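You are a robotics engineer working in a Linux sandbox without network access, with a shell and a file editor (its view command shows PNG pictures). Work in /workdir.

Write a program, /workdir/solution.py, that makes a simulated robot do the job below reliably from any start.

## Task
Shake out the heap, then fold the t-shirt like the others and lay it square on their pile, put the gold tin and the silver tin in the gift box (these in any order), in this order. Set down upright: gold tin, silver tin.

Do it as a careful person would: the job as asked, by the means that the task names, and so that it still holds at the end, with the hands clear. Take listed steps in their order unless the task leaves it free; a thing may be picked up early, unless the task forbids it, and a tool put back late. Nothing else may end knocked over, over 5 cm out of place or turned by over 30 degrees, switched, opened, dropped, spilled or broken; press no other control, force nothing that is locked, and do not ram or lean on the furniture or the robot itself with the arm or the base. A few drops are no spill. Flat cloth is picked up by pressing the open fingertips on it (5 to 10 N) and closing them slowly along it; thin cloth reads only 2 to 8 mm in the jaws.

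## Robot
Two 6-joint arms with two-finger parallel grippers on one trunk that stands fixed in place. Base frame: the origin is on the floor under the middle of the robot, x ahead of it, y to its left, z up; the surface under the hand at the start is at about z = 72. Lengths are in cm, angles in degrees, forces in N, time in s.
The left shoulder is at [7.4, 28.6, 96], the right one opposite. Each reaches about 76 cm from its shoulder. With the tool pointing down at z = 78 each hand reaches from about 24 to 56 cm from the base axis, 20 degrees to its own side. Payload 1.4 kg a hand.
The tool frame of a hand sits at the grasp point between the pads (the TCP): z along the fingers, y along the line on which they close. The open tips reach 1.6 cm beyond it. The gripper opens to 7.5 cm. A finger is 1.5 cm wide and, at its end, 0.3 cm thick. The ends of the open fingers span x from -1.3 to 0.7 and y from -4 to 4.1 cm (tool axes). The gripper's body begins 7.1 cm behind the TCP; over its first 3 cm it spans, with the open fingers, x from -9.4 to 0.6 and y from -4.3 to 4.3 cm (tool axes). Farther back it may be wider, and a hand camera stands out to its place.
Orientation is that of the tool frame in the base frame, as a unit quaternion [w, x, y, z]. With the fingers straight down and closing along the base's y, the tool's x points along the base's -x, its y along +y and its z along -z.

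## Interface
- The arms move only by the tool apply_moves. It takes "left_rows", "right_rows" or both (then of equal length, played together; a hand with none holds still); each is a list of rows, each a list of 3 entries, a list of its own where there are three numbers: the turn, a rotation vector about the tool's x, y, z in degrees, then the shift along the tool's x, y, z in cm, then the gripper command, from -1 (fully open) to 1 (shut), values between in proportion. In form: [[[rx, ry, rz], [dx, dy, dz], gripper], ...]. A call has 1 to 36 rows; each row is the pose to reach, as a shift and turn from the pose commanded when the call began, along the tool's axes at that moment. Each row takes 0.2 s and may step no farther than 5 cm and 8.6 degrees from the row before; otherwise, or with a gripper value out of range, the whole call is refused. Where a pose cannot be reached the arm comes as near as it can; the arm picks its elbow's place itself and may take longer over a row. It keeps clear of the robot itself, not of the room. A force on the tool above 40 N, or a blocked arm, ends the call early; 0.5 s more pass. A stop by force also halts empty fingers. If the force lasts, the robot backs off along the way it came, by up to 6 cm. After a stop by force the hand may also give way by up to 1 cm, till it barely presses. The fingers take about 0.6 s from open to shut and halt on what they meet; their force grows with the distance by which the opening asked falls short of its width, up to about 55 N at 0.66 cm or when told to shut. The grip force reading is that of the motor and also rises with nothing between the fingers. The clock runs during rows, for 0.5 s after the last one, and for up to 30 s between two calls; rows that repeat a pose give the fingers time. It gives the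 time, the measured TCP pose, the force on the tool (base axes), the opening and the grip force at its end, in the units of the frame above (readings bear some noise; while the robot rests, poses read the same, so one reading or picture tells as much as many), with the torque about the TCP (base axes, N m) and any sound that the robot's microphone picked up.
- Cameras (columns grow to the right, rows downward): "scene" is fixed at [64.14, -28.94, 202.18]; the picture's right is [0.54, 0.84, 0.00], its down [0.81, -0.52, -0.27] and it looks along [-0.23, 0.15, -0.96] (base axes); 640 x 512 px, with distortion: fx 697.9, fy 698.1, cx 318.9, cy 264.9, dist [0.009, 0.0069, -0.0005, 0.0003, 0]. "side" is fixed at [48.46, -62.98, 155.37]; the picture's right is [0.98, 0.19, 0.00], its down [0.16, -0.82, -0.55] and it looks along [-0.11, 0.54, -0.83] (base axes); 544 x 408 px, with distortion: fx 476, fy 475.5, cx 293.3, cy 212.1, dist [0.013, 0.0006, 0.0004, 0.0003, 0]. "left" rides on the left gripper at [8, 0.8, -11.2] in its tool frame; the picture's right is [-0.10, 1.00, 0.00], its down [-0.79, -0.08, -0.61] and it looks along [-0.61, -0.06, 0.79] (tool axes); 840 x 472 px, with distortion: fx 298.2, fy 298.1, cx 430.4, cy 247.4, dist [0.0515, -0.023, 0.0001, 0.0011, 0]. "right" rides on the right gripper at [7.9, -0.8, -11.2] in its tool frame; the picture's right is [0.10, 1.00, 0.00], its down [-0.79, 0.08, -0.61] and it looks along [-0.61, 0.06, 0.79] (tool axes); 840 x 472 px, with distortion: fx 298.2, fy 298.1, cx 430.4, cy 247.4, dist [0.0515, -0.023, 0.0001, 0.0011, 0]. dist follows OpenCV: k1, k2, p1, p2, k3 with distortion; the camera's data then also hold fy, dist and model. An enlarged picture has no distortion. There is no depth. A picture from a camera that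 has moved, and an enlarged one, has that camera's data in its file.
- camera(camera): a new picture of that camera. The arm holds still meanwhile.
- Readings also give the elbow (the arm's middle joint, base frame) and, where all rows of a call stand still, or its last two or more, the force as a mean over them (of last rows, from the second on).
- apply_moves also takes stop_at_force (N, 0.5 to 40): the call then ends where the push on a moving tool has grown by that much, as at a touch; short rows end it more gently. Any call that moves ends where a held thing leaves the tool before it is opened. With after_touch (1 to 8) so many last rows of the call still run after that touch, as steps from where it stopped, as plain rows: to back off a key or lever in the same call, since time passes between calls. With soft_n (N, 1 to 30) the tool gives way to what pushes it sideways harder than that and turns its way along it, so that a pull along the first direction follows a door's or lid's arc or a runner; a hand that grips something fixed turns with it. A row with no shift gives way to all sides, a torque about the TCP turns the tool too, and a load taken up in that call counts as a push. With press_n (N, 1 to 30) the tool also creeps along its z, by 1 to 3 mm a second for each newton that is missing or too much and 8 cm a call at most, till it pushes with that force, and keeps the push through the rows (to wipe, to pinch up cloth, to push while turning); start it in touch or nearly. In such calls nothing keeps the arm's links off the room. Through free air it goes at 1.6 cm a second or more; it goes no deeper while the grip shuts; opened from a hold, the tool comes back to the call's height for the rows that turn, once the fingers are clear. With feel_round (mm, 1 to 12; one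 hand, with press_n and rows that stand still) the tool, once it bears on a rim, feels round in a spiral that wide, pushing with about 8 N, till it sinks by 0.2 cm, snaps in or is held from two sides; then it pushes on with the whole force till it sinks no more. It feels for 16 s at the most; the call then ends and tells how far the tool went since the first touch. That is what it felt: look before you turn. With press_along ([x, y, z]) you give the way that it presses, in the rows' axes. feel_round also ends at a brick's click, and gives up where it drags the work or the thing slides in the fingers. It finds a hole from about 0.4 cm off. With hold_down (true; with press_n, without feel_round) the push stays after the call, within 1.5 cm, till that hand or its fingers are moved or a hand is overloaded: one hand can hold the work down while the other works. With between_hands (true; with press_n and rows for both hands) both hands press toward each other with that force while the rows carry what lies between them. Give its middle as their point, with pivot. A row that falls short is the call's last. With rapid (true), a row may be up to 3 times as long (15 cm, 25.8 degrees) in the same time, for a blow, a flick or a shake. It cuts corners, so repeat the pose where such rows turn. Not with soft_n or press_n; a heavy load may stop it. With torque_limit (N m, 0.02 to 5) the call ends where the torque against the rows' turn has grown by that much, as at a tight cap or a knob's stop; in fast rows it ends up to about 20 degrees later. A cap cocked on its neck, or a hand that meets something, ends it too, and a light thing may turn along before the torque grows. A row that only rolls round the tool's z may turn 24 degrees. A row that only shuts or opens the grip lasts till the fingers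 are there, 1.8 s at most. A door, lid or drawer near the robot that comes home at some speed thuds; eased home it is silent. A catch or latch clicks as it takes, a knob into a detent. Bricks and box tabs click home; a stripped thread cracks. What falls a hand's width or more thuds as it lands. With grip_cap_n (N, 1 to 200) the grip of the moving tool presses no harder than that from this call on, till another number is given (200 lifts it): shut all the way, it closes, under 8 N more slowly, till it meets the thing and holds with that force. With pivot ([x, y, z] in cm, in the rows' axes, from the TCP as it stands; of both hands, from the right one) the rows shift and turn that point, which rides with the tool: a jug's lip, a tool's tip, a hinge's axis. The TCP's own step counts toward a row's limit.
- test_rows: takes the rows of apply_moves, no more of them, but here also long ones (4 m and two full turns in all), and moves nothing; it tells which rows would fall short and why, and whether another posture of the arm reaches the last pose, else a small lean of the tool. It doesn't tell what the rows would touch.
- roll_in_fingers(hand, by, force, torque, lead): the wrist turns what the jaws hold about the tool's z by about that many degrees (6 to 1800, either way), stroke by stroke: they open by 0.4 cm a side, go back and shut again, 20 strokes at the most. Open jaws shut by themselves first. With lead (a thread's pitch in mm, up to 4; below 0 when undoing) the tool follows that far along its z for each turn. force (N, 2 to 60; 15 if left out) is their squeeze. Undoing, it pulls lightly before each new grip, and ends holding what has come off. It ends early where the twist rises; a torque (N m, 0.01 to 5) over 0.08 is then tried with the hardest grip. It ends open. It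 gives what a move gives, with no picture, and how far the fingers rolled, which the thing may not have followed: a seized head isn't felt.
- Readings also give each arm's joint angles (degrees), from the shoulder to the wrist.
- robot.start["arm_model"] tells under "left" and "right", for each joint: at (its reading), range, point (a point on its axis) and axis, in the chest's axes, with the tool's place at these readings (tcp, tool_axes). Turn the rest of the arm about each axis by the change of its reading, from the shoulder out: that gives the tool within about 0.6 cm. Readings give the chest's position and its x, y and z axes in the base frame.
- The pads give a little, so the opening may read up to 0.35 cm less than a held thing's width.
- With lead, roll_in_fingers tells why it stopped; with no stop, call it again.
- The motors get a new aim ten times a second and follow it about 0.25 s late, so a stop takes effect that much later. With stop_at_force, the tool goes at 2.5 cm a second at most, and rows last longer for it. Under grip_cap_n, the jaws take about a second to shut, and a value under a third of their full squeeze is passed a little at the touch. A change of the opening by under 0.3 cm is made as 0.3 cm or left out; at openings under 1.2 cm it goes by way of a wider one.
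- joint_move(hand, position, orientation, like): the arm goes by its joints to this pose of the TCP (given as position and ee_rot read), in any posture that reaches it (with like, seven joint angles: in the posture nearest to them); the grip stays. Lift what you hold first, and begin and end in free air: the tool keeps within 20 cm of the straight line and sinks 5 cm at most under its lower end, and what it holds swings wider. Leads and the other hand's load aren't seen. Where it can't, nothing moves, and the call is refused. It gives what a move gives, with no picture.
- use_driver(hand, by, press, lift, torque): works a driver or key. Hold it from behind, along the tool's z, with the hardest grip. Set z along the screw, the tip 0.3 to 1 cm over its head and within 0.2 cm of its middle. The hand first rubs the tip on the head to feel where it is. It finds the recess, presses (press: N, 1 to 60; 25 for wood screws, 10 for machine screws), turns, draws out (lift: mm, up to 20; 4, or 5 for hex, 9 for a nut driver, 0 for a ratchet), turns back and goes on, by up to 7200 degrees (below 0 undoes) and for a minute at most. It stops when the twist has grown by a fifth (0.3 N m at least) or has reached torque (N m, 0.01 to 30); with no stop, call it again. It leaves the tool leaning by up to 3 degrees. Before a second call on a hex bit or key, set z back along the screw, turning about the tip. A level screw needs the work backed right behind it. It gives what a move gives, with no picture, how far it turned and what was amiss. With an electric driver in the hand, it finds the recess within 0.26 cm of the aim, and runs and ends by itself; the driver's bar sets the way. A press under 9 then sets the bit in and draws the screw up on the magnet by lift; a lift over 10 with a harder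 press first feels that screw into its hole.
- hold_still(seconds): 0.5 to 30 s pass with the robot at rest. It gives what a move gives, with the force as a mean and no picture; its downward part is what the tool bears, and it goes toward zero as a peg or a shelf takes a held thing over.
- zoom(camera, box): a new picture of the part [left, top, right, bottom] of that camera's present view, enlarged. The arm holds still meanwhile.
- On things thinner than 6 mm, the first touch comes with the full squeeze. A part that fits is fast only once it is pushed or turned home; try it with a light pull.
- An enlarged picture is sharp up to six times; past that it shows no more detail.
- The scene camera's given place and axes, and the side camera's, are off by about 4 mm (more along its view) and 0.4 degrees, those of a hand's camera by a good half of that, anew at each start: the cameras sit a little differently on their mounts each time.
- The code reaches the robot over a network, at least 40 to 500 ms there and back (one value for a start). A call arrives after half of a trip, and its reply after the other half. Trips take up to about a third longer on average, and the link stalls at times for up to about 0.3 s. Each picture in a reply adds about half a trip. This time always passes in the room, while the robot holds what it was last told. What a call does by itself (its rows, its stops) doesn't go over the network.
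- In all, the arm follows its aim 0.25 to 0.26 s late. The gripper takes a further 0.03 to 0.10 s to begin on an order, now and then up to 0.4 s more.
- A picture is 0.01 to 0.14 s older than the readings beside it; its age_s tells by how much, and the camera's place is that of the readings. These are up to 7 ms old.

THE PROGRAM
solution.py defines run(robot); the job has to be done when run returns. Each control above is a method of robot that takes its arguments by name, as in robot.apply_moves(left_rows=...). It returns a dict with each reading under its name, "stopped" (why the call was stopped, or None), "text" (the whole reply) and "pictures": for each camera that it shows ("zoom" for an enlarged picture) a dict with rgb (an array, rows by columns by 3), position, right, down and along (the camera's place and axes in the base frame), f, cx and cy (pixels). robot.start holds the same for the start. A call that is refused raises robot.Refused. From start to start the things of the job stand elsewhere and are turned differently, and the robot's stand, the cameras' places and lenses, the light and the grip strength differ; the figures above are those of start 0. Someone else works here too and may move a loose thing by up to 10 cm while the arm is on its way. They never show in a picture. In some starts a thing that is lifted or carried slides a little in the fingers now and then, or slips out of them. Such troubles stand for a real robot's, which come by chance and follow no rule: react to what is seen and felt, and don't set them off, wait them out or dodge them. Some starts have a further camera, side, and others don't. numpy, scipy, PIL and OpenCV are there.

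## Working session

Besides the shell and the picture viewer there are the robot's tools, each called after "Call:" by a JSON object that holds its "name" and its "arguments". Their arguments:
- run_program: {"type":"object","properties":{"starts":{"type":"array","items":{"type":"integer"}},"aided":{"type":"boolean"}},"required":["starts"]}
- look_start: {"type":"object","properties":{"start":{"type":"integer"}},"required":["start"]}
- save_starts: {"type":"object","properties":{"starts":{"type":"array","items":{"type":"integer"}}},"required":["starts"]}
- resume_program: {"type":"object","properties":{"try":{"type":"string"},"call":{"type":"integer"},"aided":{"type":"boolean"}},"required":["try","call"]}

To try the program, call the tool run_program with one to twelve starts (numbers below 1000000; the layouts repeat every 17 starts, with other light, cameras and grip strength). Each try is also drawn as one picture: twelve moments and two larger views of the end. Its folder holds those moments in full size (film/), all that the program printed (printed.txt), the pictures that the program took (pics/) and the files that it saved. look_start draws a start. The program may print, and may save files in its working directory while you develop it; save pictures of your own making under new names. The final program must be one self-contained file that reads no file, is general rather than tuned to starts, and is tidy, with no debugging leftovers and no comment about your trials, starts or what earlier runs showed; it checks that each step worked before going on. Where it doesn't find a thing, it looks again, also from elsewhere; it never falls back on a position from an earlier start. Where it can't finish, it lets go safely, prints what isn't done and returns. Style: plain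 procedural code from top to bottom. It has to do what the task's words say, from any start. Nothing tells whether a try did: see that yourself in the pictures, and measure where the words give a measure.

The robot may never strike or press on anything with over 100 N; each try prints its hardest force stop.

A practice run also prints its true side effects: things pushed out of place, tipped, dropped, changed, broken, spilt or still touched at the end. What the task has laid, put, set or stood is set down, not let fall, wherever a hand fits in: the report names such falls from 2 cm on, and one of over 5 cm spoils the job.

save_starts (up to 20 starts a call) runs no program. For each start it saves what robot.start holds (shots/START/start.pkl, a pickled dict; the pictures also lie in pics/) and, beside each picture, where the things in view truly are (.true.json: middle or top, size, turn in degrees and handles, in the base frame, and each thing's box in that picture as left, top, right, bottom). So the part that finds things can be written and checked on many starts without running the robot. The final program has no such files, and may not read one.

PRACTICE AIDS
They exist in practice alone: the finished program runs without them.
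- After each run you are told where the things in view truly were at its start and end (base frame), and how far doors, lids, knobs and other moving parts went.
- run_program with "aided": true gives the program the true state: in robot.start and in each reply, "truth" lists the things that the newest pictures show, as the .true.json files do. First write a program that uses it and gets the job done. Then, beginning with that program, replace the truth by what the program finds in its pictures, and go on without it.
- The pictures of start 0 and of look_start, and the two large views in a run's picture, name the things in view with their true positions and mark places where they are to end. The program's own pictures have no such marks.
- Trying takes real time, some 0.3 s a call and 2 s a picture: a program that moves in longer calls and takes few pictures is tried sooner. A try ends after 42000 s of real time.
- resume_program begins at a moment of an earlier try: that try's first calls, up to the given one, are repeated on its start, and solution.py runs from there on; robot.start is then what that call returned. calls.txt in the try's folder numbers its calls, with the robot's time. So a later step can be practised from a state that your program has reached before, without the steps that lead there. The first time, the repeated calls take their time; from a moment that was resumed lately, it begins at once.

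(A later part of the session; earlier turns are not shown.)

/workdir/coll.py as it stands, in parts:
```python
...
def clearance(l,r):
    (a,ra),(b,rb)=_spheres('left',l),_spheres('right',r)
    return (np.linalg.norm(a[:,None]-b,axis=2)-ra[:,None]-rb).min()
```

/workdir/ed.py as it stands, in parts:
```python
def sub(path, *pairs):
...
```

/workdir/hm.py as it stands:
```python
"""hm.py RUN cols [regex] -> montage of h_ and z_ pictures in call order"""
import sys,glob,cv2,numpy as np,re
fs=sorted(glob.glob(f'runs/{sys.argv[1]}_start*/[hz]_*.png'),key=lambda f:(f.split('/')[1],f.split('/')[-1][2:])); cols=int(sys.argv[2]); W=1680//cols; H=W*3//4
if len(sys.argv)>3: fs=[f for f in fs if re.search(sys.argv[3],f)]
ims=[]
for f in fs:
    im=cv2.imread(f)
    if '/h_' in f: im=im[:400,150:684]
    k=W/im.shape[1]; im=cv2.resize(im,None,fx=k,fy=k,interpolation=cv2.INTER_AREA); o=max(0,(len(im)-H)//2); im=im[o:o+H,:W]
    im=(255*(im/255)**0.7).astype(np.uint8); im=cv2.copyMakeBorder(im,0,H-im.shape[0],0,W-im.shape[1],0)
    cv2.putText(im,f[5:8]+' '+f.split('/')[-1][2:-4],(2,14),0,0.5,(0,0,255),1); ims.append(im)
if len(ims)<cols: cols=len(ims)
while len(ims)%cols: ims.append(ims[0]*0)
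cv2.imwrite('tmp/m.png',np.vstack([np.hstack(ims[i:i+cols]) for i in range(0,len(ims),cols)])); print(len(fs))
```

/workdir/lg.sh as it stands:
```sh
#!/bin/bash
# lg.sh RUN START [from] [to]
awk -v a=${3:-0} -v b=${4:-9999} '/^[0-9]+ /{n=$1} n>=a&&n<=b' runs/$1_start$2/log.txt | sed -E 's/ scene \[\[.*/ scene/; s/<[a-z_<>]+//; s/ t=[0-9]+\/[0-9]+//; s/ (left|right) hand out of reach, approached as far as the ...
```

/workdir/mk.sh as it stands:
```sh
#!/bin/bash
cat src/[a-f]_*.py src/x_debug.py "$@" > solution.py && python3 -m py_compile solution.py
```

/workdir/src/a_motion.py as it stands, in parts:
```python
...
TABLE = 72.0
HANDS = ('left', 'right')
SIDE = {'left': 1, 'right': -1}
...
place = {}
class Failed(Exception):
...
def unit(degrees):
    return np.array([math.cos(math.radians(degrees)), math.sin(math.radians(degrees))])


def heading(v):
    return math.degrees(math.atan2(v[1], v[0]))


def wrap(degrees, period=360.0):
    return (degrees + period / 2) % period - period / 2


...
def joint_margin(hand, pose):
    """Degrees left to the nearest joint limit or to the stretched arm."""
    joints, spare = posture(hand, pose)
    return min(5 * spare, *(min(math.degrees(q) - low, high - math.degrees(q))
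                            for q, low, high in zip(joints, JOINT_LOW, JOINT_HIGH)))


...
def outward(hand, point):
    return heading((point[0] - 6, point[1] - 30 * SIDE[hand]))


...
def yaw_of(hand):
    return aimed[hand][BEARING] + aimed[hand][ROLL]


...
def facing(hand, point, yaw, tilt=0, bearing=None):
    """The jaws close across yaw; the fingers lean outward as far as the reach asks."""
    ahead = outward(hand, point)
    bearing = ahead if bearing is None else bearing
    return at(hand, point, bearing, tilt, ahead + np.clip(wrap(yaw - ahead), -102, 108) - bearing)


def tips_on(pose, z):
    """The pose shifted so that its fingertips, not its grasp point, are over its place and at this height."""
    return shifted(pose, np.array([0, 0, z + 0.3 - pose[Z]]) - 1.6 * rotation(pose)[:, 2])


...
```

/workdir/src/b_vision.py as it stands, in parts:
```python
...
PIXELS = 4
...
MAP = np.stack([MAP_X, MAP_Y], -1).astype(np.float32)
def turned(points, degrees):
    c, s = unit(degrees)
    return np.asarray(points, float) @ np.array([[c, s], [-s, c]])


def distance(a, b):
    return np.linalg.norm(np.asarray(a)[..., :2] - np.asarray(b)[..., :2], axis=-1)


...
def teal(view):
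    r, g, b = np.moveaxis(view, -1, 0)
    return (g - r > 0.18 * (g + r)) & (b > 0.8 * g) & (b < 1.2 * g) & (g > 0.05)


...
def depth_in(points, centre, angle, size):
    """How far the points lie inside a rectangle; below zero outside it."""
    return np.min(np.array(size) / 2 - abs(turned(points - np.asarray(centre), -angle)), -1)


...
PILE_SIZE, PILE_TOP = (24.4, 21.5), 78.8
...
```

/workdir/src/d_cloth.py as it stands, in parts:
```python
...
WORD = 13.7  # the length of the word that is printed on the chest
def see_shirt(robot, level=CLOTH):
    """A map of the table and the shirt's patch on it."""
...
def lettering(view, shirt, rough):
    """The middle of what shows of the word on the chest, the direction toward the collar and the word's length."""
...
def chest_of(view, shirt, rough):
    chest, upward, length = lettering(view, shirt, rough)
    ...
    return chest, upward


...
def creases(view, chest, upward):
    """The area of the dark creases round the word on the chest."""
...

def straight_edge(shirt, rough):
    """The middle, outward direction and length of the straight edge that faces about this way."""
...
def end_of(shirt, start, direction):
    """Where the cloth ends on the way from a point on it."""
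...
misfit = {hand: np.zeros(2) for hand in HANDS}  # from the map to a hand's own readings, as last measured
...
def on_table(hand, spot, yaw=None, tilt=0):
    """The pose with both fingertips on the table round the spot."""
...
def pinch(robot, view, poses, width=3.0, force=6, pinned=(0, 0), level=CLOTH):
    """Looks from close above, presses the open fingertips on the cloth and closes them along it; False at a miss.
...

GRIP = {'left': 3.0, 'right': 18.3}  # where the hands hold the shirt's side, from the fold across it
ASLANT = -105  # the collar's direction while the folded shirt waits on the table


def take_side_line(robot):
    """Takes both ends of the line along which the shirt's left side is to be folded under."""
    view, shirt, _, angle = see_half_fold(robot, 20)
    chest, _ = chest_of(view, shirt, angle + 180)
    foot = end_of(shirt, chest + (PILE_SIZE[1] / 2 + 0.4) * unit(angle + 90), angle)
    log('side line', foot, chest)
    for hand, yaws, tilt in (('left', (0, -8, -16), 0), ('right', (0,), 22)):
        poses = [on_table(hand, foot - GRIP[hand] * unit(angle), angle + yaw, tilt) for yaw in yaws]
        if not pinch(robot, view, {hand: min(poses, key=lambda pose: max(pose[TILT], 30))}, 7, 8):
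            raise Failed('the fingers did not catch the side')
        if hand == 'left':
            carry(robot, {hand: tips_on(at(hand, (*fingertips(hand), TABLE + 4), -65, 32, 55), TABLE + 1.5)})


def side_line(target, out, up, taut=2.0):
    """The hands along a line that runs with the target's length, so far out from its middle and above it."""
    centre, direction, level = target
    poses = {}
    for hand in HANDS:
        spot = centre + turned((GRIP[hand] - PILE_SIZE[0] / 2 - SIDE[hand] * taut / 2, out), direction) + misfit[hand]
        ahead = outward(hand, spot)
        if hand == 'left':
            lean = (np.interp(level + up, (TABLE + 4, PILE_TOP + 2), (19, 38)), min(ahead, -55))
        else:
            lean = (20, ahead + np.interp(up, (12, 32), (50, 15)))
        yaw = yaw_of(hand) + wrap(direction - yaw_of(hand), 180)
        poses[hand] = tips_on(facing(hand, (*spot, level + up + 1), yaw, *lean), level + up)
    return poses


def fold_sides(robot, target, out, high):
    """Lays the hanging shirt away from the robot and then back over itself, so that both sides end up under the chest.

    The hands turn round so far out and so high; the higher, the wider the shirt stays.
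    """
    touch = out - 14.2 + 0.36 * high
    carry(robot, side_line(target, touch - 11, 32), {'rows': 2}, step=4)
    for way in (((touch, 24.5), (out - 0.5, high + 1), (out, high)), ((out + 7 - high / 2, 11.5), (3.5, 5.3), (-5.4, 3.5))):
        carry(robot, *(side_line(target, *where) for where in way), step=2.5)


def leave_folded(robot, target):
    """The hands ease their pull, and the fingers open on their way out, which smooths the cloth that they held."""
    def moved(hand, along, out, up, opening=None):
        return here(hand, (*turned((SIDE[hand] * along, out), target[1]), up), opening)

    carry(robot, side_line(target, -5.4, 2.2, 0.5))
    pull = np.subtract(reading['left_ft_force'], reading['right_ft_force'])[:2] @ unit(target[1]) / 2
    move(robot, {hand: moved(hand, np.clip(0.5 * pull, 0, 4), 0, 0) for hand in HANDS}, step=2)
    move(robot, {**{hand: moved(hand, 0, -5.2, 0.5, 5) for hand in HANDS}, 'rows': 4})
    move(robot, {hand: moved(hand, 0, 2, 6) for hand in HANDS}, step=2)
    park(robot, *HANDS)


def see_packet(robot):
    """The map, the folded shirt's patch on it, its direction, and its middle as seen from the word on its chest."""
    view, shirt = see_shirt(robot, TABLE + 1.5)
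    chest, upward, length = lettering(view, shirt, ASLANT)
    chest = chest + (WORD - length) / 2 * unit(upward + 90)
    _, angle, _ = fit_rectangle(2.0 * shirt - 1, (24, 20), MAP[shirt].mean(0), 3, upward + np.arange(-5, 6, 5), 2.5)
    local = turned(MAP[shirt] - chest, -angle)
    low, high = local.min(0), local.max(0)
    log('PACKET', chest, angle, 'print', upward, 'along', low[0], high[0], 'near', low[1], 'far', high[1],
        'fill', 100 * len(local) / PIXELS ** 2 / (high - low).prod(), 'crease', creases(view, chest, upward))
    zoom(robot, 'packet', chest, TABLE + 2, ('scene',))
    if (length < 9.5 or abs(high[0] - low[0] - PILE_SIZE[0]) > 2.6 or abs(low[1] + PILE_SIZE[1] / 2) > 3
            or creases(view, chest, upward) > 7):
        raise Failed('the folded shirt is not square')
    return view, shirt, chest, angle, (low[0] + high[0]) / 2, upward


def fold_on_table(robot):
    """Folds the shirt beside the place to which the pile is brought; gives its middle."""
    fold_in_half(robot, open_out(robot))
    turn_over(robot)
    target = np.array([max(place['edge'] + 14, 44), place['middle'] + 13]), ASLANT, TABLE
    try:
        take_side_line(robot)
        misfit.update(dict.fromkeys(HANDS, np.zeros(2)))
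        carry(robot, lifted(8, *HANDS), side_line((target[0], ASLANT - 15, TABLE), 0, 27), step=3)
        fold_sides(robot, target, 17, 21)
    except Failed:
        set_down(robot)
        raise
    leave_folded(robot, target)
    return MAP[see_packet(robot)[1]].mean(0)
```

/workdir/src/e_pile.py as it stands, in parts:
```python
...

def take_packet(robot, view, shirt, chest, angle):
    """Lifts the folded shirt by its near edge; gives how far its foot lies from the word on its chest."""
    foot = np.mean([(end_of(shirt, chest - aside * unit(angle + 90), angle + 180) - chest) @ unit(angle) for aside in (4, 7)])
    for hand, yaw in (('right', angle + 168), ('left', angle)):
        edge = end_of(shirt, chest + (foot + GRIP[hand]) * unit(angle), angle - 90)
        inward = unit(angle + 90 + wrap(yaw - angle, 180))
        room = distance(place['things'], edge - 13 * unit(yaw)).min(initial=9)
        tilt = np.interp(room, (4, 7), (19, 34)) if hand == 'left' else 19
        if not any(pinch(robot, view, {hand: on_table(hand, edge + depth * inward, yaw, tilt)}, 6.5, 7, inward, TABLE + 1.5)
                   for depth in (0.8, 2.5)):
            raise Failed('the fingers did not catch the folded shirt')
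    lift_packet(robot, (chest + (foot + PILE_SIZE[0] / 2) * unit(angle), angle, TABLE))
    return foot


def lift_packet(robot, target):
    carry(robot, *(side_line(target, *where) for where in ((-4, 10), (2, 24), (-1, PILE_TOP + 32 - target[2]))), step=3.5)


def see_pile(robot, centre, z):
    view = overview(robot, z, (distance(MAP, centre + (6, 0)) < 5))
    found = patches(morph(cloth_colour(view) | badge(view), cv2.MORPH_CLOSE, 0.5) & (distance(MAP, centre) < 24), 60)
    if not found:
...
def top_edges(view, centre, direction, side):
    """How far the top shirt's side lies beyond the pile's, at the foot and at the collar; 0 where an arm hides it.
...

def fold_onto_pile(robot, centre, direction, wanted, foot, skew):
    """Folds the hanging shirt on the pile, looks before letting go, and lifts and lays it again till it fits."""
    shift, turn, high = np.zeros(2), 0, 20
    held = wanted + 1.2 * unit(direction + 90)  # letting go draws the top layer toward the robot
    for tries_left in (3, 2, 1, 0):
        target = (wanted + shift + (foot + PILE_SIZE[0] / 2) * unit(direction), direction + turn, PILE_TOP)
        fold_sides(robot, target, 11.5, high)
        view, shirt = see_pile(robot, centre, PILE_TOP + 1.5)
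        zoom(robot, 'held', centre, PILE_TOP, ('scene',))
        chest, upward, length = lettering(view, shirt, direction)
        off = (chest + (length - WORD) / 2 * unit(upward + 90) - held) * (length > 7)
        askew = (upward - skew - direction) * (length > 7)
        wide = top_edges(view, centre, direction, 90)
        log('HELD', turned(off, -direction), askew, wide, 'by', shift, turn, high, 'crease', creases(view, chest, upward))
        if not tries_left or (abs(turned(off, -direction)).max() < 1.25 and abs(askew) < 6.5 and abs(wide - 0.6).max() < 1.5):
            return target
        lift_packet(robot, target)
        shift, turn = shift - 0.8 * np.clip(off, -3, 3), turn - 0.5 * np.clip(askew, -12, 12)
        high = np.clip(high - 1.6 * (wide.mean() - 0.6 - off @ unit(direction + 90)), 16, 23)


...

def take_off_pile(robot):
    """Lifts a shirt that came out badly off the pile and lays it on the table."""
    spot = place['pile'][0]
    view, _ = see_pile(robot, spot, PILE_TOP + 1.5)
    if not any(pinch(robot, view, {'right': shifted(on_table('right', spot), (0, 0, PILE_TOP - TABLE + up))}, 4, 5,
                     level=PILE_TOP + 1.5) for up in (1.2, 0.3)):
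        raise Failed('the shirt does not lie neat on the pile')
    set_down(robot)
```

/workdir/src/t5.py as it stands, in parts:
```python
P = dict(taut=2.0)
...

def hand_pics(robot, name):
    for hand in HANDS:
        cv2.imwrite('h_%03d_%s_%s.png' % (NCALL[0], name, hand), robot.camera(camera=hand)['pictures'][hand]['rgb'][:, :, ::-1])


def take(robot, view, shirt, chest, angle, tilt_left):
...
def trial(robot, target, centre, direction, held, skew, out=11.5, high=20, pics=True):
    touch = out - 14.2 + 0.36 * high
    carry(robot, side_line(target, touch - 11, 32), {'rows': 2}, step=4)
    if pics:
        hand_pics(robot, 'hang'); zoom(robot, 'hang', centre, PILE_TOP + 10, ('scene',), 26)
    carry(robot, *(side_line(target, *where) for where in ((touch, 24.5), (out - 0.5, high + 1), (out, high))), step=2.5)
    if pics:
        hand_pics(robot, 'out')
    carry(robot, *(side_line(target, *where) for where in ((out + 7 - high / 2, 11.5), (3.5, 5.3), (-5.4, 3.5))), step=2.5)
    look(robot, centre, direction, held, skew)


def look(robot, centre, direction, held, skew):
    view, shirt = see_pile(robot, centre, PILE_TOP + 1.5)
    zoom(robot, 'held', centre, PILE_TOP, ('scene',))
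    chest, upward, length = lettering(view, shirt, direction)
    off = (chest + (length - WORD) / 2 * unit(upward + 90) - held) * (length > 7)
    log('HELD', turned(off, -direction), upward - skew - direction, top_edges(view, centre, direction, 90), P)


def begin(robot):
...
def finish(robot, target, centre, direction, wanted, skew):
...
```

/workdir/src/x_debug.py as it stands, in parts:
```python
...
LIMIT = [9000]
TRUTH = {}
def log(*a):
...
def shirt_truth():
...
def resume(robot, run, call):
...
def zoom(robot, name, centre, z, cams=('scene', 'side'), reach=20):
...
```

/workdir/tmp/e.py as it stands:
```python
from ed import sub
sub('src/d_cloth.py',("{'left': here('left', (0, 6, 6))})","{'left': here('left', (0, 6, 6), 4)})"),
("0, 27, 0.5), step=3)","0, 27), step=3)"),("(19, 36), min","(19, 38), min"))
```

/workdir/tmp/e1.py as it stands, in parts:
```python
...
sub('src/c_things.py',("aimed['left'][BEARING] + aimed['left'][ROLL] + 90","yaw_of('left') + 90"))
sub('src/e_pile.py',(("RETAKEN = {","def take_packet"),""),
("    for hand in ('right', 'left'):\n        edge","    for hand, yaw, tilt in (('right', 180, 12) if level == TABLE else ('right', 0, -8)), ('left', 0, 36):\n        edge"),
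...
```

```bash
cd /workdir; cat > xp.sh <<'EOF'
#!/bin/bash
python3 hm.py $1 ${2:-5} "${3:-left|held|laid}"; W=190 ./lg.sh $1 53 | grep -E "^misfit|pinch.*w0|HELD|ONPILE| l .* r |TEXT" | sed -E 's/ e-?[0-9.]+,-?[0-9.]+,-?[0-9.]+//g; s/carry //'
EOF
chmod +x xp.sh; ./xp.sh 056
```

```text
5
misfit right [33.3, -1.4] [0.5, 0.5] 15.74
9 pinch r 36.4,-2.9,76.3,62,19,0 1° F1,1,-0 w0.72
misfit left [38.3, 14.0] [-0.5, -0.0] 75.79
13 pinch l 41.2,14.2,76.0,-106,42,0 1° F0,0,-1 w0.77
16 l 45.7,12.7,112.4,-55,38,-51 1° F1,1,-0 w0.77 | r 42.0,-4.4,112.4,51,38,23 1° F0,0,-2 w0.72
17 l 31.5,-21.4,111.9,-64,62,-6 1° F-1,0,-1 w0.77 | r 38.1,-37.8,112.5,2,28,93 2° F-0,1,-0 w0.72
21 l 48.3,-15.4,100.0,-55,56,-15 1° F0,-1,0 w0.77 | r 55.0,-32.1,100.4,34,34,72 1° F-1,1,0 w0.72
24 l 32.7,-21.4,83.9,-63,38,-7 1° F3,-2,1 w0.77 | r 39.6,-37.6,84.2,38,12,58 1° F2,1,-0 w0.70
HELD [0.0, 0.0] -5.72 [0.5, 1.2] {'taut': 0.5}
27 l 36.6,-19.6,111.8,-58,64,-11 3° F1,-2,-0 w0.77 | r 43.3,-36.0,112.5,6,28,93 3° F0,1,0 w0.70
28 l 31.5,-21.4,111.9,-64,62,-6 1° F-0,-0,-0 w0.77 | r 38.1,-37.8,112.5,2,28,93 2° F0,2,0 w0.70
29 l 48.3,-15.4,100.0,-55,56,-15 1° F2,-2,1 w0.77 | r 55.0,-32.1,100.4,34,34,72 1° F0,2,0 w0.70
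30 l 32.7,-21.4,83.9,-63,38,-7 1° F1,-4,1 w0.77 | r 39.6,-37.6,84.2,38,12,58 2° F3,1,0 w0.67
HELD [0.0, 0.0] -4.64 [0.5, 0.8] {'taut': 0.5}
```

View /workdir/tmp/m.png

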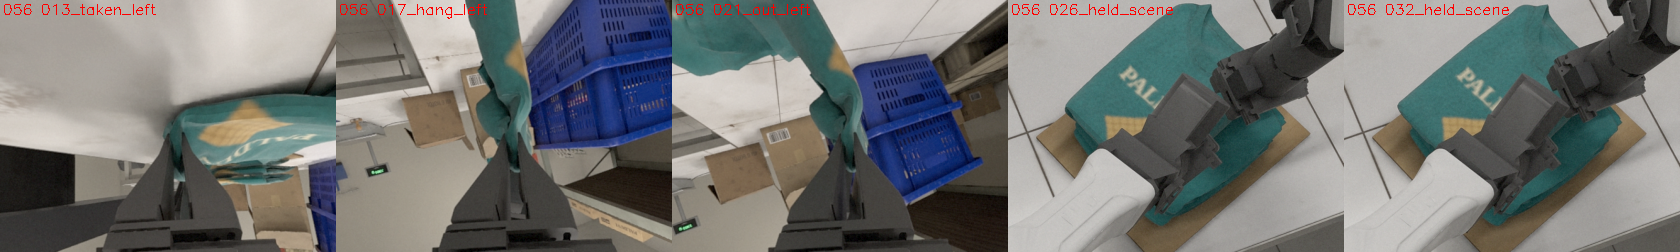

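```bash
cd /workdir; cat coll.py | head -60; cat dry.py
```

```text
_Q=np.array([[-7.1,-4.1,-6.9,1.3],[10.1,4.1,-10.9,2.4],[-6,4.2,-2.9,1.7],[-2.3,-3.6,-9.7,1.1],[-6.1,1.8,-17.5,5.5],[0,0,-2,1.5],[8,-1,-11,2.5],[-5,0,-9,4.3]])
def _spheres(hand,pose):
    (swing,sh,el,wr,_,_),_=posture(hand,pose); a=unit(-SIDE[hand]*math.degrees(swing)); R=rotation(pose)
    j=np.cumsum([(2,96),UPPER_ARM*np.array([math.sin(sh),math.cos(sh)]),FOREARM*np.array([math.sin(sh+el-.24),math.cos(sh+el-.24)])],0)
    J=np.array([[*(np.array((6,30*SIDE[hand]))+a*r),z] for r,z in j]); p=pose[:3]
    pts=[J[1]+(J[2]-J[1])*t for t in (0,.25,.5,.75,1)]+[p-4.4*R[:,0]-16.6*R[:,2]]+[p+R@(x,SIDE[hand]*y,z) for x,y,z,_ in _Q]
    return np.array(pts),np.array([3.3]*4+[6.5,4.9]+list(_Q[:,3]))
def clearance(l,r):
    (a,ra),(b,rb)=_spheres('left',l),_spheres('right',r)
    return (np.linalg.norm(a[:,None]-b,axis=2)-ra[:,None]-rb).min()
"""kinematic dry run of the cloth stages with made-up pictures"""
exec(open('/workdir/dev.py').read())
def which(p): return None
shirt_truth=dict; TRUTH={}
class Fake:
    t=0
    def apply_moves(s,rapid=False,**k):
        import sys
        f=sys._getframe(1); names=[]
        while f:
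            if f.f_code.co_name not in('play','move','go','carry'): names.append('%s:%d'%(f.f_code.co_name,f.f_lineno))
            f=f.f_back
        s.name=names[0]; r={'stopped':None,'text':''}
        for h in HANDS:
            a=(np.zeros(3),Rotation.identity()); m=3 if rapid else 1
            for rv,d,g in k.get(h+'_rows',[]):
                b=(np.array(d),Rotation.from_rotvec(rv,degrees=True))
                assert np.linalg.norm(b[0]-a[0])<=5*m and np.degrees((a[1].inv()*b[1]).magnitude())<=8.6*m,(names,h)
                a=b
            q=Rotation.from_matrix(rotation(aimed[h])).as_quat()
            r[h+'_position']=aimed[h][:3].tolist(); r[h+'_ee_rot']=[q[3],*q[:3]]; r[h+'_grip_width']=max(.3,aimed[h][6]); r[h+'_ft_force']=[0,0,0]
        s.t+=.2*len(next(v for n,v in k.items() if n.endswith('rows')))+.8
        return r
_play=play
def play(robot,rows,**o):
    n=len(next(iter(rows.values()))); full={h:rows.get(h,[aimed[h].copy()]*n) for h in HANDS}
    ok=_play(robot,rows,**o)
    c=[clearance(l,r) for l,r in zip(full['left'],full['right'])]; k=int(np.argmin(c))
    if c[k]<2.5: print(robot.name,'CLEAR %.1f'%c[k],full['left'][k].round(),full['right'][k].round())
    for h in rows:
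        m=[joint_margin(h,p) for p in rows[h]]; k=int(np.argmin(m))
        if m[k]<1.5: print(robot.name,'REACH',h,'%.1f'%m[k],rows[h][k].round())
    return ok
HALF=[(0,0.9),(3.3,0.7),(5.1,0),(6,1.2),(14,4.6),(26,11.6),(21,20.9),(17.3,20.5),(17.3,24)]
def synth(collar,a,half=HALF,mark=True):
    P=np.array(half+[(-u,v) for u,v in half[::-1]]); P=turned(P[:,::-1],a)+collar
    m=cv2.fillPoly(np.zeros(MAP_X.shape,np.uint8),[np.int32((P-MAP[0,0])*PIXELS)[:,::-1]],1)>0
    v=np.where(m[...,None],(.15,.45,.45),1.).astype(np.float32)
    if mark: v[depth_in(MAP,collar+21.6*unit(a),a+45,(6,6))>0]=(.9,.7,.35)
    if mark: v[depth_in(MAP,collar+15.6*unit(a),a,(2.4,13.7))>0]=(.9,.9,.8)
    return v,m
queue=[]
def see_shirt(robot,level=0): return queue.pop(0)
def zoom(*a): pass
top_view=zoom
def measure_misfit(*a,**k): return np.zeros(2)
def snap(*a): pass
def reset(edge,middle):
    R=Fake(); place.update(edge=edge,middle=middle,free=MAP_X>max(edge+1,23)); place.pop('pile home',0)
    for h in HANDS: aimed[h]=parked(h,7.5)
    reading.update(R.apply_moves(left_rows=[]))
    return R
if __name__=='__main__':
  for edge,m in((33.7,-17),(18.7,-10),(28.5,-13)):
    print('---',edge,m); R=reset(edge,m)
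    box=lambda c,a,s:(lambda k:(np.where(k[...,None],(.15,.45,.45),1.),k))(depth_in(MAP,c,a,s)>0)
    queue[:]=[box((48,-38),0,(15,15)),box((44,m-3),0,(6,60))]
    take_heap(R); take_far_corners(R); queue[:]=[0]; spread(R,pull_taut(R),np.clip(edge+35,61,67),41)
    near=max(edge+7,31); carry(R,abreast((near-1,m),80,52),abreast((near,m),76,51))
    let_go(R,*HANDS); pinch(R,None,{h:on_table(h,np.array([57,m+15.5*SIDE[h]])) for h in HANDS})
    queue[:]=[0,box((46,m+7),-20,(27,24)),box((46,m+2),0,(24,24)),0]; up=lambda:carry(R,lifted(8,*HANDS),abreast((48,m),123,32.6)); up(); spread(R,32.6,61,49); swap_hands(R); up(); spread(R,32.6,61,49)
    open_out=lambda r:np.array([np.clip(edge+29,59,62),m])
    c=np.array((max(edge+14,44),m+12)); PK=[(0,0),(10.7,0),(10.7,24.4)]
    queue[:]=[synth(np.array([62,m]),180,mark=False)]*2+[synth(np.array([max(56.5,edge+24.5)+.5,m+4.5])-24*unit(20),20),synth(c+12.2*unit(ASLANT),ASLANT+180,PK)]
    fold_on_table(R); print('t',R.t)
  print(LOGS[-4:])
  for edge,m,pile in((33.7,-17,(56.3,-74.2,13)),(18.7,-10,(38.8,-77.5,-20)),(28.5,-17,(46,-82,0)),(23,-10,(46,-60,-21))):
    print('--- pile',edge,m); R=reset(edge,m); place['pile']=home=(np.array(pile[:2]),pile[2])
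    find_board=lambda p,b,l=1:(l and print(' ',np.round(b[0]),round(b[1]),end=''),b)[1]; find_pile=lambda *a:None
    hitch_depth=lambda *a:0; place['things']=np.array([(39,m+29 if m<-12 else 40.)]); touch_down=lambda r,h,p:move(r,{h:p})*0
    fetch_board(R,(0,m+12))
    c=np.array((max(edge+14,44),m+12)); queue[:]=[synth(c+12.2*unit(ASLANT),ASLANT+180,[(0,0),(10.7,0),(10.7,24.4)])]*2
    see_pile=lambda r,c,z:synth(place['pile'][0]+12.2*unit(place['pile'][1]),place['pile'][1]+180,PK)
    pk=see_packet(R); lay_on_pile(R); take_packet(R,*pk[:4]); set_down(R); take_off_pile(R); put_board_back(R); print('t',R.t)
```

```bash
cd /workdir && cat > tmp/cl.py <<'EOF'
from dev import *
GRIP['left']=2.2
def pose(hand,target,out,up,a,b,yaw,taut=0.5):
    c,d,l=target; spot=c+turned((GRIP[hand]-12.2-SIDE[hand]*taut/2,out),d)
    v=turned((math.tan(math.radians(a)),math.tan(math.radians(b))),d); br=heading(v); t=math.degrees(math.atan(np.hypot(*v)))
    p=np.array([*spot,l+up+1,br,t,yaw-br,0]); return tips_on(p,l+up)
for edge,m in((28,-10),(28,-17),(33,-17)):
  T=(np.array([max(edge+14,44),m+13]),-105,72); print(edge,m)
  for ar,br in((-22,5),(-35,5),(-35,-10)):
    for al in(-10,0,10,20,27):
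        o=[]
        for bl in(15,30,45):
            cs=[];ms=[]
            for w in((-0.6,32),(17,21),(-5.4,3.5)):
                L=pose('left',T,*w,al,bl,75);R=pose('right',T,*w,ar,br+(8 if w[0]>10 else 0),75)
                cs.append(round(clearance(L,R)));ms.append('%d/%d'%(joint_margin('left',L),joint_margin('right',R)))
            o.append(f'b{bl}: {cs} '+' '.join(ms))
        if edge==28 and m==-17 or al==0: print(' R',ar,br,'aL',al,' | '.join(o))
EOF
python3 tmp/cl.py
```

```text
28 -10
 R -22 5 aL 0 b15: [0, 0, 0] 5/3 -24/-4 25/65 | b30: [1, 1, 1] 25/3 8/-4 25/65 | b45: [2, 2, 2] 25/3 26/-4 22/65
 R -35 5 aL 0 b15: [2, 2, 2] 5/24 -24/11 25/52 | b30: [4, 3, 4] 25/24 8/11 25/52 | b45: [5, 4, 5] 25/24 26/11 22/52
 R -35 -10 aL 0 b15: [4, 3, 4] 5/6 -24/-12 25/59 | b30: [5, 4, 5] 25/6 8/-12 25/59 | b45: [6, 5, 6] 25/6 26/-12 22/59
28 -17
 R -22 5 aL -10 b15: [-1, -2, -1] -8/8 -40/4 11/53 | b30: [-1, 0, -1] 14/8 -6/4 12/53 | b45: [1, 0, 1] 17/8 22/4 14/53
 R -22 5 aL 0 b15: [0, 0, 0] 0/8 -35/4 15/53 | b30: [1, 1, 1] 16/8 -2/4 14/53 | b45: [2, 2, 2] 17/8 21/4 15/53
 R -22 5 aL 10 b15: [3, 2, 3] 6/8 -32/4 18/53 | b30: [3, 3, 3] 17/8 0/4 16/53 | b45: [4, 3, 4] 17/8 20/4 16/53
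 R -22 5 aL 20 b15: [5, 5, 5] 11/8 -30/4 21/53 | b30: [5, 5, 5] 18/8 0/4 18/53 | b45: [6, 5, 6] 17/8 18/4 16/53
 R -22 5 aL 27 b15: [7, 7, 7] 13/8 -29/4 23/53 | b30: [7, 6, 7] 19/8 0/4 19/53 | b45: [7, 6, 7] 16/8 17/4 16/53
 R -35 5 aL -10 b15: [1, 0, 1] -8/23 -40/18 11/43 | b30: [2, 2, 2] 14/23 -6/18 12/43 | b45: [3, 2, 3] 17/23 22/18 14/43
 R -35 5 aL 0 b15: [2, 2, 2] 0/23 -35/18 15/43 | b30: [4, 3, 4] 16/23 -2/18 14/43 | b45: [5, 4, 5] 17/23 21/18 15/43
 R -35 5 aL 10 b15: [5, 4, 5] 6/23 -32/18 18/43 | b30: [5, 4, 5] 17/23 0/18 16/43 | b45: [6, 6, 6] 17/23 20/18 16/43
 R -35 5 aL 20 b15: [7, 7, 7] 11/23 -30/18 21/43 | b30: [7, 6, 7] 18/23 0/18 18/43 | b45: [8, 7, 8] 17/23 18/18 16/43
 R -35 5 aL 27 b15: [9, 9, 9] 13/23 -29/18 23/43 | b30: [9, 8, 9] 19/23 0/18 19/43 | b45: [9, 8, 9] 16/23 17/18 16/43
 R -35 -10 aL -10 b15: [2, 2, 2] -8/4 -40/-7 11/55 | b30: [3, 2, 3] 14/4 -6/-7 12/55 | b45: [5, 4, 5] 17/4 22/-7 14/55
 R -35 -10 aL 0 b15: [4, 3, 4] 0/4 -35/-7 15/55 | b30: [5, 4, 5] 16/4 -2/-7 14/55 | b45: [6, 5, 6] 17/4 21/-7 15/55
 R -35 -10 aL 10 b15: [6, 5, 6] 6/4 -32/-7 18/55 | b30: [7, 6, 7] 17/4 0/-7 16/55 | b45: [7, 7, 7] 17/4 20/-7 16/55
 R -35 -10 aL 20 b15: [8, 7, 8] 11/4 -30/-7 21/55 | b30: [9, 8, 9] 18/4 0/-7 18/55 | b45: [9, 8, 9] 17/4 18/-7 16/55
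 R -35 -10 aL 27 b15: [10, 9, 10] 13/4 -29/-7 23/55 | b30: [10, 9, 10] 19/4 0/-7 19/55 | b45: [10, 10, 10] 16/4 17/-7 16/55
33 -17
 R -22 5 aL 0 b15: [0, 0, 0] -13/3 -48/-8 17/61 | b30: [1, 1, 1] 18/3 -15/-8 17/61 | b45: [2, 2, 2] 19/3 16/-8 17/61
 R -35 5 aL 0 b15: [2, 2, 2] -13/20 -48/4 17/50 | b30: [4, 3, 4] 18/20 -15/4 17/50 | b45: [5, 4, 5] 19/20 16/4 17/50
 R -35 -10 aL 0 b15: [4, 3, 4] -13/-2 -48/-21 17/55 | b30: [5, 4, 5] 18/-2 -15/-21 17/55 | b45: [6, 5, 6] 19/-2 16/-21 17/55
```

```bash
cd /workdir && cat > src/t6.py <<'EOF'


def run(robot):
    robot = resume(robot, '054', 214)
    LIMIT[0] = 1500
    try:
        centre, direction, (view, shirt, chest, angle, middle, upward) = begin(robot)
        skew, wanted = upward - angle, centre - middle * unit(direction)
        GRIP['left'] = 1.3
        P['taut'] = 0.5
        foot = take(robot, view, shirt, chest, angle, 22)
        target = (wanted + (foot + PILE_SIZE[0] / 2) * unit(direction) - 1.2 * unit(direction + 90), direction, PILE_TOP)
        trial(robot, target, centre, direction, wanted, skew, high=21)
        finish(robot, target, centre, direction, wanted, skew)
    except (Failed, TimeoutError) as trouble:
        print('Not done:', trouble)
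EOF
sed -i "s/\* (length > 7)/* (length > 4)/; s/        hand_pics(robot, 'hang'); zoom.*/        hand_pics(robot, 'hang')/; s/        hand_pics(robot, 'out')/        pass/; s/    for hand in HANDS:\n        cv2.imwrite('h_/XX/" src/t5.py; python3 - <<'EOF'
s=open('/workdir/src/t5.py').read()
s=s.replace("def hand_pics(robot, name):\n    for hand in HANDS:","def hand_pics(robot, name):\n    for hand in HANDS[:1]:")
open('/workdir/src/t5.py','w').write(s)
EOF
./mk.sh src/t5.py src/t6.py
```

```text
(no output)
```

Call:
{"name": "resume_program", "arguments": {"try": "054_start53", "call": 213, "aided": true}}

```text
start 53: the program ran to its end; ended at 499 s after 28 calls; force stops 0; side effects: promo board was pushed out of place; picture: runs/057_start53/film.png
truly, at the start (base frame, cm): teal promo t-shirt middle [46.3, -32.1, 75.6], its own corners (two of the hem, then the upper outer ends) [[45.9, -39.5, 72.2], [44.2, -30.9, 74.0], [56.4, -30.5, 72.1], [38.6, -37.5, 72.1]], the middle of its top edge [51.1, -22.8, 72.3], 17% lying open; gold tin middle [34.3, 10.2, 75.3], turned -102.0 degrees; gift box top [46.7, 3.7, 72.8], turned -102.0 degrees; silver tin middle [32.7, 3.0, 75.3], turned -102.0 degrees; barcode reader clear key middle [31.6, 33.8, 76.3], slid to -0.0 (shut 0.0, open 0.2); gift tray middle [40.9, 5.0, 72.5], turned -102.0 degrees; gift box middle [46.7, 3.7, 74.9], turned -102.0 degrees; barcode reader power key middle [33.0, 36.2, 76.3], slid to -0.0 (shut 0.0, open 0.2); barcode reader middle [34.0, 34.0, 74.2], turned -30.0 degrees
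truly, at the end (base frame, cm): teal promo t-shirt middle [42.0, -28.3, 79.9], its own corners (two of the hem, then the upper outer ends) [[49.1, -36.2, 79.0], [44.3, -39.2, 78.9], [47.2, -32.4, 79.3], [38.1, -30.2, 78.9]], the middle of its top edge [48.0, -39.6, 79.9], 28% lying open; gold tin middle [67.0, 31.7, 75.3], turned -94.0 degrees; gift box top [80.2, 27.0, 72.8], turned -94.0 degrees; silver tin middle [66.4, 24.3, 75.3], turned -94.0 degrees; barcode reader power key middle [33.0, 36.2, 76.3], slid to -0.0 (shut 0.0, open 0.2); barcode reader clear key middle [31.6, 33.8, 76.3], slid to -0.0 (shut 0.0, open 0.2); barcode reader middle [34.0, 34.0, 74.2], turned -30.0 degrees; strawberry wafer pack middle [52.0, 48.5, 73.1], turned -86.0 degrees; folded teal t-shirt middle [42.1, -29.2, 77.8], turned -160.0 degrees; folded teal t-shirt middle [42.8, -29.6, 75.7], turned -158.0 degrees; folded teal t-shirt middle [42.3, -29.3, 73.6], turned -161.0 degrees; t-shirt board middle [42.1, -29.2, 72.3], turned -160.0 degrees
truly, parts that move: barcode reader clear key slides from 0 (shut) to 2 (open) mm: -0 at the start, -0 to -0 on the way, -0 at the end; barcode reader power key slides from 0 (shut) to 2 (open) mm: -0 at the start, -0 to -0 on the way, -0 at the end
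```

```bash
cd /workdir; ./xp.sh 057 4; python3 tr.py 057 | grep mid
```

```text
4
misfit right [33.3, -1.4] [0.5, 0.5] 15.74
9 pinch r 36.4,-2.9,76.3,62,19,0 0° F-0,-0,0 w0.72
misfit left [38.5, 14.9] [-0.8, -0.8] 31.17
13 pinch l 41.1,13.8,76.3,-106,22,0 1° F-0,1,-1 w0.77
15 l 45.7,12.8,112.4,-55,38,-51 1° F-3,-1,-2 w0.77 | r 42.0,-4.4,112.4,51,38,23 1° F0,1,-1 w0.72
16 l 30.2,-21.6,111.9,-65,62,-5 1° F0,-1,-1 w0.77 | r 37.3,-38.1,112.5,1,28,93 2° F-1,2,0 w0.72
18 l 46.6,-15.7,101.0,-55,54,-15 1° F-0,0,-2 w0.77 | r 53.9,-32.4,101.5,32,32,74 2° F0,1,-0 w0.72
19 l 31.1,-21.7,83.9,-64,38,-6 1° F1,-3,0 w0.77 | r 38.5,-38.0,84.2,37,12,58 2° F2,2,-0 w0.72
HELD [-0.4, 0.5] -2.68 [-0.2, 0.5] {'taut': 0.5}
22 l 31.1,-21.7,82.6,-64,38,-6 1° F2,-3,-0 w0.77 | r 38.5,-38.0,82.9,37,12,58 2° F-0,2,1 w0.72
23 leave_folded l 31.8,-23.1,83.1,-64,38,-6 1° F-1,3,-0 w0.77 | r 38.2,-36.9,83.7,37,12,58 1° F1,1,0 w0.72
24 leave_folded l 26.6,-24.4,83.9,-64,38,-6 1° F0,2,0 w4.97 | r 33.6,-39.5,83.7,37,8,58 1° F1,0,0 w5.02
25 leave_folded l 28.2,-23.7,89.5,-64,38,-6 1° F-0,1,-1 w4.97 | r 35.9,-38.6,89.7,37,8,58 1° F0,-0,-0 w5.02
26 park l 26.0,42.0,100.0,31,6,0 1° F-1,-1,-1 w4.97 | r 22.0,-54.0,100.0,-56,8,0 1° F-0,-1,0 w5.02
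ONPILE [0.1, -0.0] 5.09 out 2.62 [-0.5, -1.2, -0.2, 0.5] crease 0.0
53 mid [-1.1, -0.0] corners [[9.4, 10.0], [-13.9, 9.1], [-10.2, -10.3], [11.5, -10.0]] size None neck [11.5, 1.7]
```

View /workdir/tmp/m.png

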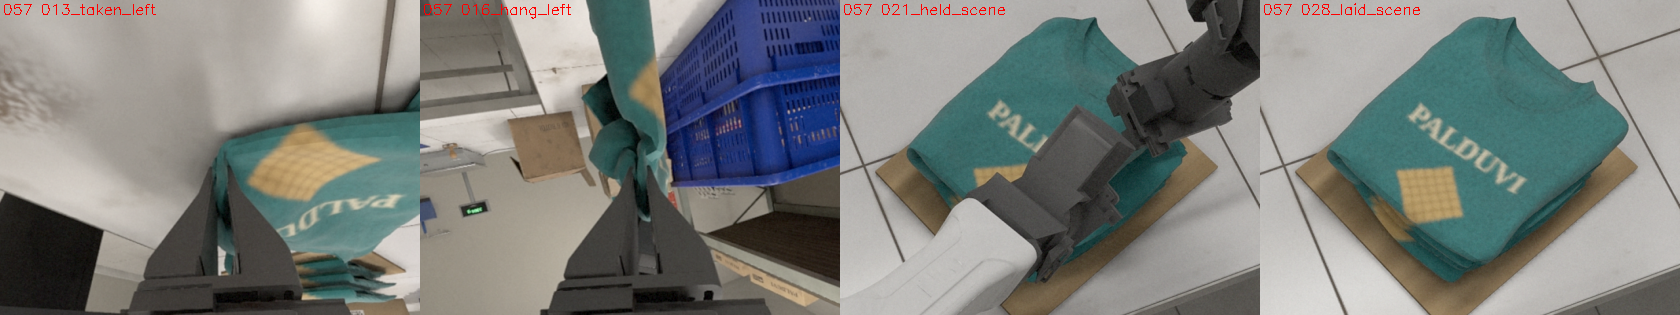

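```bash
cd /workdir; for f in runs/0{48,50,54}_start*/log.txt; do grep -A1 "^HALF" $f | grep "^word" | tr -d '[],' | awk '{printf "%.0f ", $4-$5}'; done; echo; grep -h "^PACKET" runs/0{48,50,53,54}_start*/log.txt | tr -d '[],' | awk '{printf "%.0f(%.1f,%.1f) ", $6-$4,$11,$9-$8}'; echo; for f in runs/054_start*/log.txt; do grep -A14 "^side line" $f | grep "^misfit" | tr -d '[],' | awk '{printf "%s %s,%s ", substr($2,1,1),$5,$6}'; echo; done
```

```text
1 1 3 3 -11 2 -2 3 -3 -6 -3 4 4 2 5 4 5 1 -8 -4 
-4(-9.9,25.5) -5(-8.8,26.9) -0(-9.4,26.5) -4(-9.4,25.5) -8(-8.5,26.1) 0(-11.2,24.7) 0(-11.2,24.7) -4(-10.9,24.4) -4(-10.9,24.4) 8(-12.8,28.2) 0(-11.7,25.5) 0(-11.7,25.5) 6(-11.0,26.1) 6(-11.0,26.0) -1(-10.5,24.6) -1(-10.6,24.5) -6(-15.5,25.1) 1(-11.5,24.4) 1(-11.5,24.5) 
l 0.8,-0.5 r 0.8,0.8 
l 1.0,-1.5 r 0.2,2.0 l 1.0,-1.2 r -0.2,-0.0 
l 1.5,-1.0 r 1.2,1.2 

l -0.0,-0.8 r -0.0,2.0 
l 1.2,1.8 r 0.8,4.0 l 1.0,1.5 r 1.2,4.2 
```

```bash
cd /workdir && python3 - <<'EOF'
from ed import sub
sub('src/d_cloth.py',
("GRIP = {'left': 3.0, 'right': 18.3}  # where the hands hold the shirt's side, from the fold across it",
 "# Where the hands hold the shirt's side, from the fold across it; cloth beyond the left hand would hang in a pleat.\nGRIP = {'left': 1.6, 'right': 18.0}"),
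("poses = [on_table(hand, foot - GRIP[hand] * unit(angle), angle + yaw, tilt) for yaw in yaws]",
 "poses = [on_table(hand, foot - (GRIP[hand] + 0.7) * unit(angle), angle + yaw, tilt) for yaw in yaws]"),
("(('left', (0, -8, -16), 0), ('right', (0,), 22))", "(('left', (0, -8, -16), 0), ('right', (0,), 25))"),
(("def side_line(target, out, up, taut=2.0):", "def fold_sides("), '''def side_line(target, out, up):
    """The hands along a line that runs with the target's length, so far out from its middle and above it."""
    centre, direction, level = target
    alike = abs(yaw_of('left') - yaw_of('right')) < 90
    poses = {}
    for hand in HANDS:
        spot = centre + turned(held_at[hand] + (0, out), direction)
        ahead = outward(hand, spot)
        if hand == 'left':
            lean = (np.interp(level + up, (TABLE + 4, PILE_TOP + 2), (19, 32 if alike else 38)),
                    min(ahead, -35 if alike else -55))
        else:
            lean = (27 if alike else 20, ahead + np.interp(up, (12, 32), (50, 15)))
        yaw = yaw_of(hand) + wrap(direction - yaw_of(hand), 180)
        poses[hand] = tips_on(facing(hand, (*spot, level + up + 1), yaw, *lean), level + up)
    return poses


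def fold_sides('''),
("ASLANT = -105  # the collar's direction while the folded shirt waits on the table\n",
 "ASLANT = -105  # the collar's direction while the folded shirt waits on the table\nheld_at = {}  # each hand's place along and across the side that they hold, from its middle\n"),
("""            raise Failed('the fingers did not catch the side')
""", """            raise Failed('the fingers did not catch the side')
        held_at[hand] = np.array([GRIP[hand] + 0.7 - PILE_SIZE[0] / 2 - 0.5 * SIDE[hand], 0])
"""),
("        misfit.update(dict.fromkeys(HANDS, np.zeros(2)))\n", ""),
("side_line(target, -5.4, 2.2, 0.5)", "side_line(target, -5.4, 2.2)"),
("np.clip(0.5 * pull, 0, 4)", "np.clip(0.5 * pull - 1, 0, 3)"),
(("def see_packet(robot):", "def fold_on_table("), '''def see_packet(robot):
    """The map, the folded shirt's patch on it, the word on its chest, its direction and how far on its middle lies."""
    view, shirt = see_shirt(robot, TABLE + 1.5)
    chest, upward, length = lettering(view, shirt, ASLANT)
    chest = chest + (WORD - length) / 2 * unit(upward + 90)
    angle = upward + np.clip(straight_edge(shirt, upward + 180)[1] - 180 - upward, -8, 8) / 2
    local = turned(MAP[shirt] - chest, -angle)
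    low, high = local.min(0), local.max(0)
    log('PACKET', chest, angle, 'print', upward, 'along', low[0], high[0], 'near', low[1], 'far', high[1],
        'fill', 100 * len(local) / PIXELS ** 2 / (high - low).prod(), 'crease', creases(view, chest, upward))
    zoom(robot, 'packet', chest, TABLE + 2, ('scene',))
    if (length < 9.5 or abs(high[0] - low[0] - PILE_SIZE[0]) > 2.8 or abs(low[1] + PILE_SIZE[1] / 2) > 3
            or creases(view, chest, upward) > 7):
        raise Failed('the folded shirt is not square')
    return view, shirt, chest, angle, (low[0] + high[0]) / 2, upward


def fold_on_table('''),
)
sub('src/e_pile.py',
(("def take_packet(", "def lift_packet("), '''def take_packet(robot, view, shirt, chest, angle):
    """Lifts the folded shirt by its near edge; gives how far its foot and that edge lie from the word on its chest."""
    foot = np.mean([(end_of(shirt, chest - aside * unit(angle + 90), angle + 180) - chest) @ unit(angle) for aside in (5.5, 7.5)])
    edges = {hand: (end_of(shirt, chest + (foot + max(GRIP[hand], 3.5)) * unit(angle), angle - 90) - chest) @ unit(angle + 90)
             for hand in HANDS}
    near = np.mean(list(edges.values()))
    log('take packet', foot, edges)
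    for hand, yaw in (('right', angle + 168), ('left', angle)):
        across = np.clip(near, edges[hand] - 0.7, edges[hand] + 0.7)
        spot = chest + turned((foot + GRIP[hand], across), angle)
        inward = unit(angle + 90 + wrap(yaw - angle, 180))
        room = distance(place['things'], spot - 13 * unit(yaw)).min(initial=9)  # for the camera on the hand
        tilt = np.interp(room, (4, 7), (21, 34)) if hand == 'left' else 19
        if not any(pinch(robot, view, {hand: on_table(hand, spot + 0.8 * inward + turned(deeper, angle), yaw, tilt)},
                         6.5, 7, inward, TABLE + 1.5) for deeper in ((0, 0), (SIDE[hand], 1.5))):
            raise Failed('the fingers did not catch the folded shirt')
        held_at[hand] = turned(misfit[hand], -angle) + (GRIP[hand] - PILE_SIZE[0] / 2 - 0.3 * SIDE[hand], across - near)
    lift_packet(robot, (chest + (foot + PILE_SIZE[0] / 2) * unit(angle), angle, TABLE))
    return foot, near


def lift_packet('''),
(("def fold_onto_pile(", "def take_off_pile("), '''def fold_onto_pile(robot, centre, direction, wanted, foot, near, skew):
    """Folds the hanging shirt on the pile, looks before letting go, and lifts and lays it again till it fits."""
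    middle = wanted + turned((foot + PILE_SIZE[0] / 2, near + 9), direction)
    turn, high = 0, 21.3 - 1.6 * np.clip(near + 10.5, -1, 1)
    for tries_left in (3, 2, 1, 0):
        target = (middle, direction + turn, PILE_TOP)
        fold_sides(robot, target, 11.5, high)
        view, shirt = see_pile(robot, centre, PILE_TOP + 1.5)
        zoom(robot, 'held', centre, PILE_TOP, ('scene',))
        chest, upward, length = lettering(view, shirt, direction)
        off = (turned(chest - wanted, -direction) + (0, (length - WORD) / 2 - 0.4)) * (length > 4.5)
        askew = (upward - skew - direction) * (length > 9)
        wide = top_edges(view, centre, direction, 90)
        log('HELD', off, askew, wide, 'by', turned(middle - wanted, -direction), turn, high, 'word', length)
        if not tries_left or (abs(off).max() < 1.1 and abs(askew) < 6 and abs(wide).max() < 1.4):
            return target
        lift_packet(robot, target)
        middle, turn = middle - 0.75 * turned(np.clip(off, -3, 3), direction), turn - 0.5 * np.clip(askew, -12, 12)
        high = np.clip(high - 1.6 * (wide.mean() - off[1]), 16, 23)


def lay_on_pile(robot):
    view, before = see_pile(robot, place['pile'][0], PILE_TOP)
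    chest, direction = chest_of(view, before & (depth_in(MAP, *place['pile'], PILE_SIZE) > -1), place['pile'][1])
    centre = chest + turned((3.5, -0.4), direction)
    log('pile', centre, direction, place['pile'])
    view, shirt, chest, angle, middle, upward = see_packet(robot)
    skew, wanted = upward - angle, centre - middle * unit(direction)
    foot, near = take_packet(robot, view, shirt, chest, angle)
    place['on the pile'] = True
    leave_folded(robot, fold_onto_pile(robot, centre, direction, wanted, foot, near, skew))
    view, shirt = see_pile(robot, centre, PILE_TOP + 1.5)
    zoom(robot, 'laid', centre, PILE_TOP, ('scene',))
    log('TRUE', shirt_truth(), [(t['centre'][:2], t['yaw']) for k, t in TRUTH.items() if 'folded' in k])
    chest, upward = chest_of(view, shirt, direction)
    sides = np.array([top_edges(view, centre, direction, side) for side in (-90, 90)])
    beside = ~before & (depth_in(MAP, centre, direction, PILE_SIZE) < 0)
    out = cv2.distanceTransform(np.uint8(beside), cv2.DIST_L2, 3)[shirt & teal(view)].max() / PIXELS
    log('ONPILE', turned(chest - wanted, -direction), upward - skew - direction, 'out', out, sides.ravel(), 'crease', creases(view, chest, upward))
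    if (out > 1.6 or sides.min() < -2.6 or sides.sum(0).max() < -2.4 or distance(chest, wanted) > 2.2
            or abs(upward - skew - direction) > 9 or creases(view, chest, upward) > 4):
        raise Failed('the shirt does not lie neat on the pile')


def take_off_pile('''),
)
EOF
cat ed.py; grep -n "def fold_sides\|def fold_on_table\|def lift_packet\|def take_off_pile" src/*.py
```

```text
def sub(path, *pairs):
    s=open(path).read()
    for a,b in pairs:
        if isinstance(a,tuple):
            i=s.index(a[0]); j=s.index(a[1],i) if a[1] else len(s); s=s[:i]+b+s[j:]
        else:
            assert s.count(a)==1,(path,a,s.count(a)); s=s.replace(a,b)
    open(path,'w').write(s)
src/d_cloth.py:450:def fold_sides(def fold_sides(robot, target, out, high):
src/d_cloth.py:491:def fold_on_table(def fold_on_table(robot):
src/e_pile.py:155:def lift_packet(def lift_packet(robot, target):
src/e_pile.py:228:def take_off_pile(def take_off_pile(robot):
```

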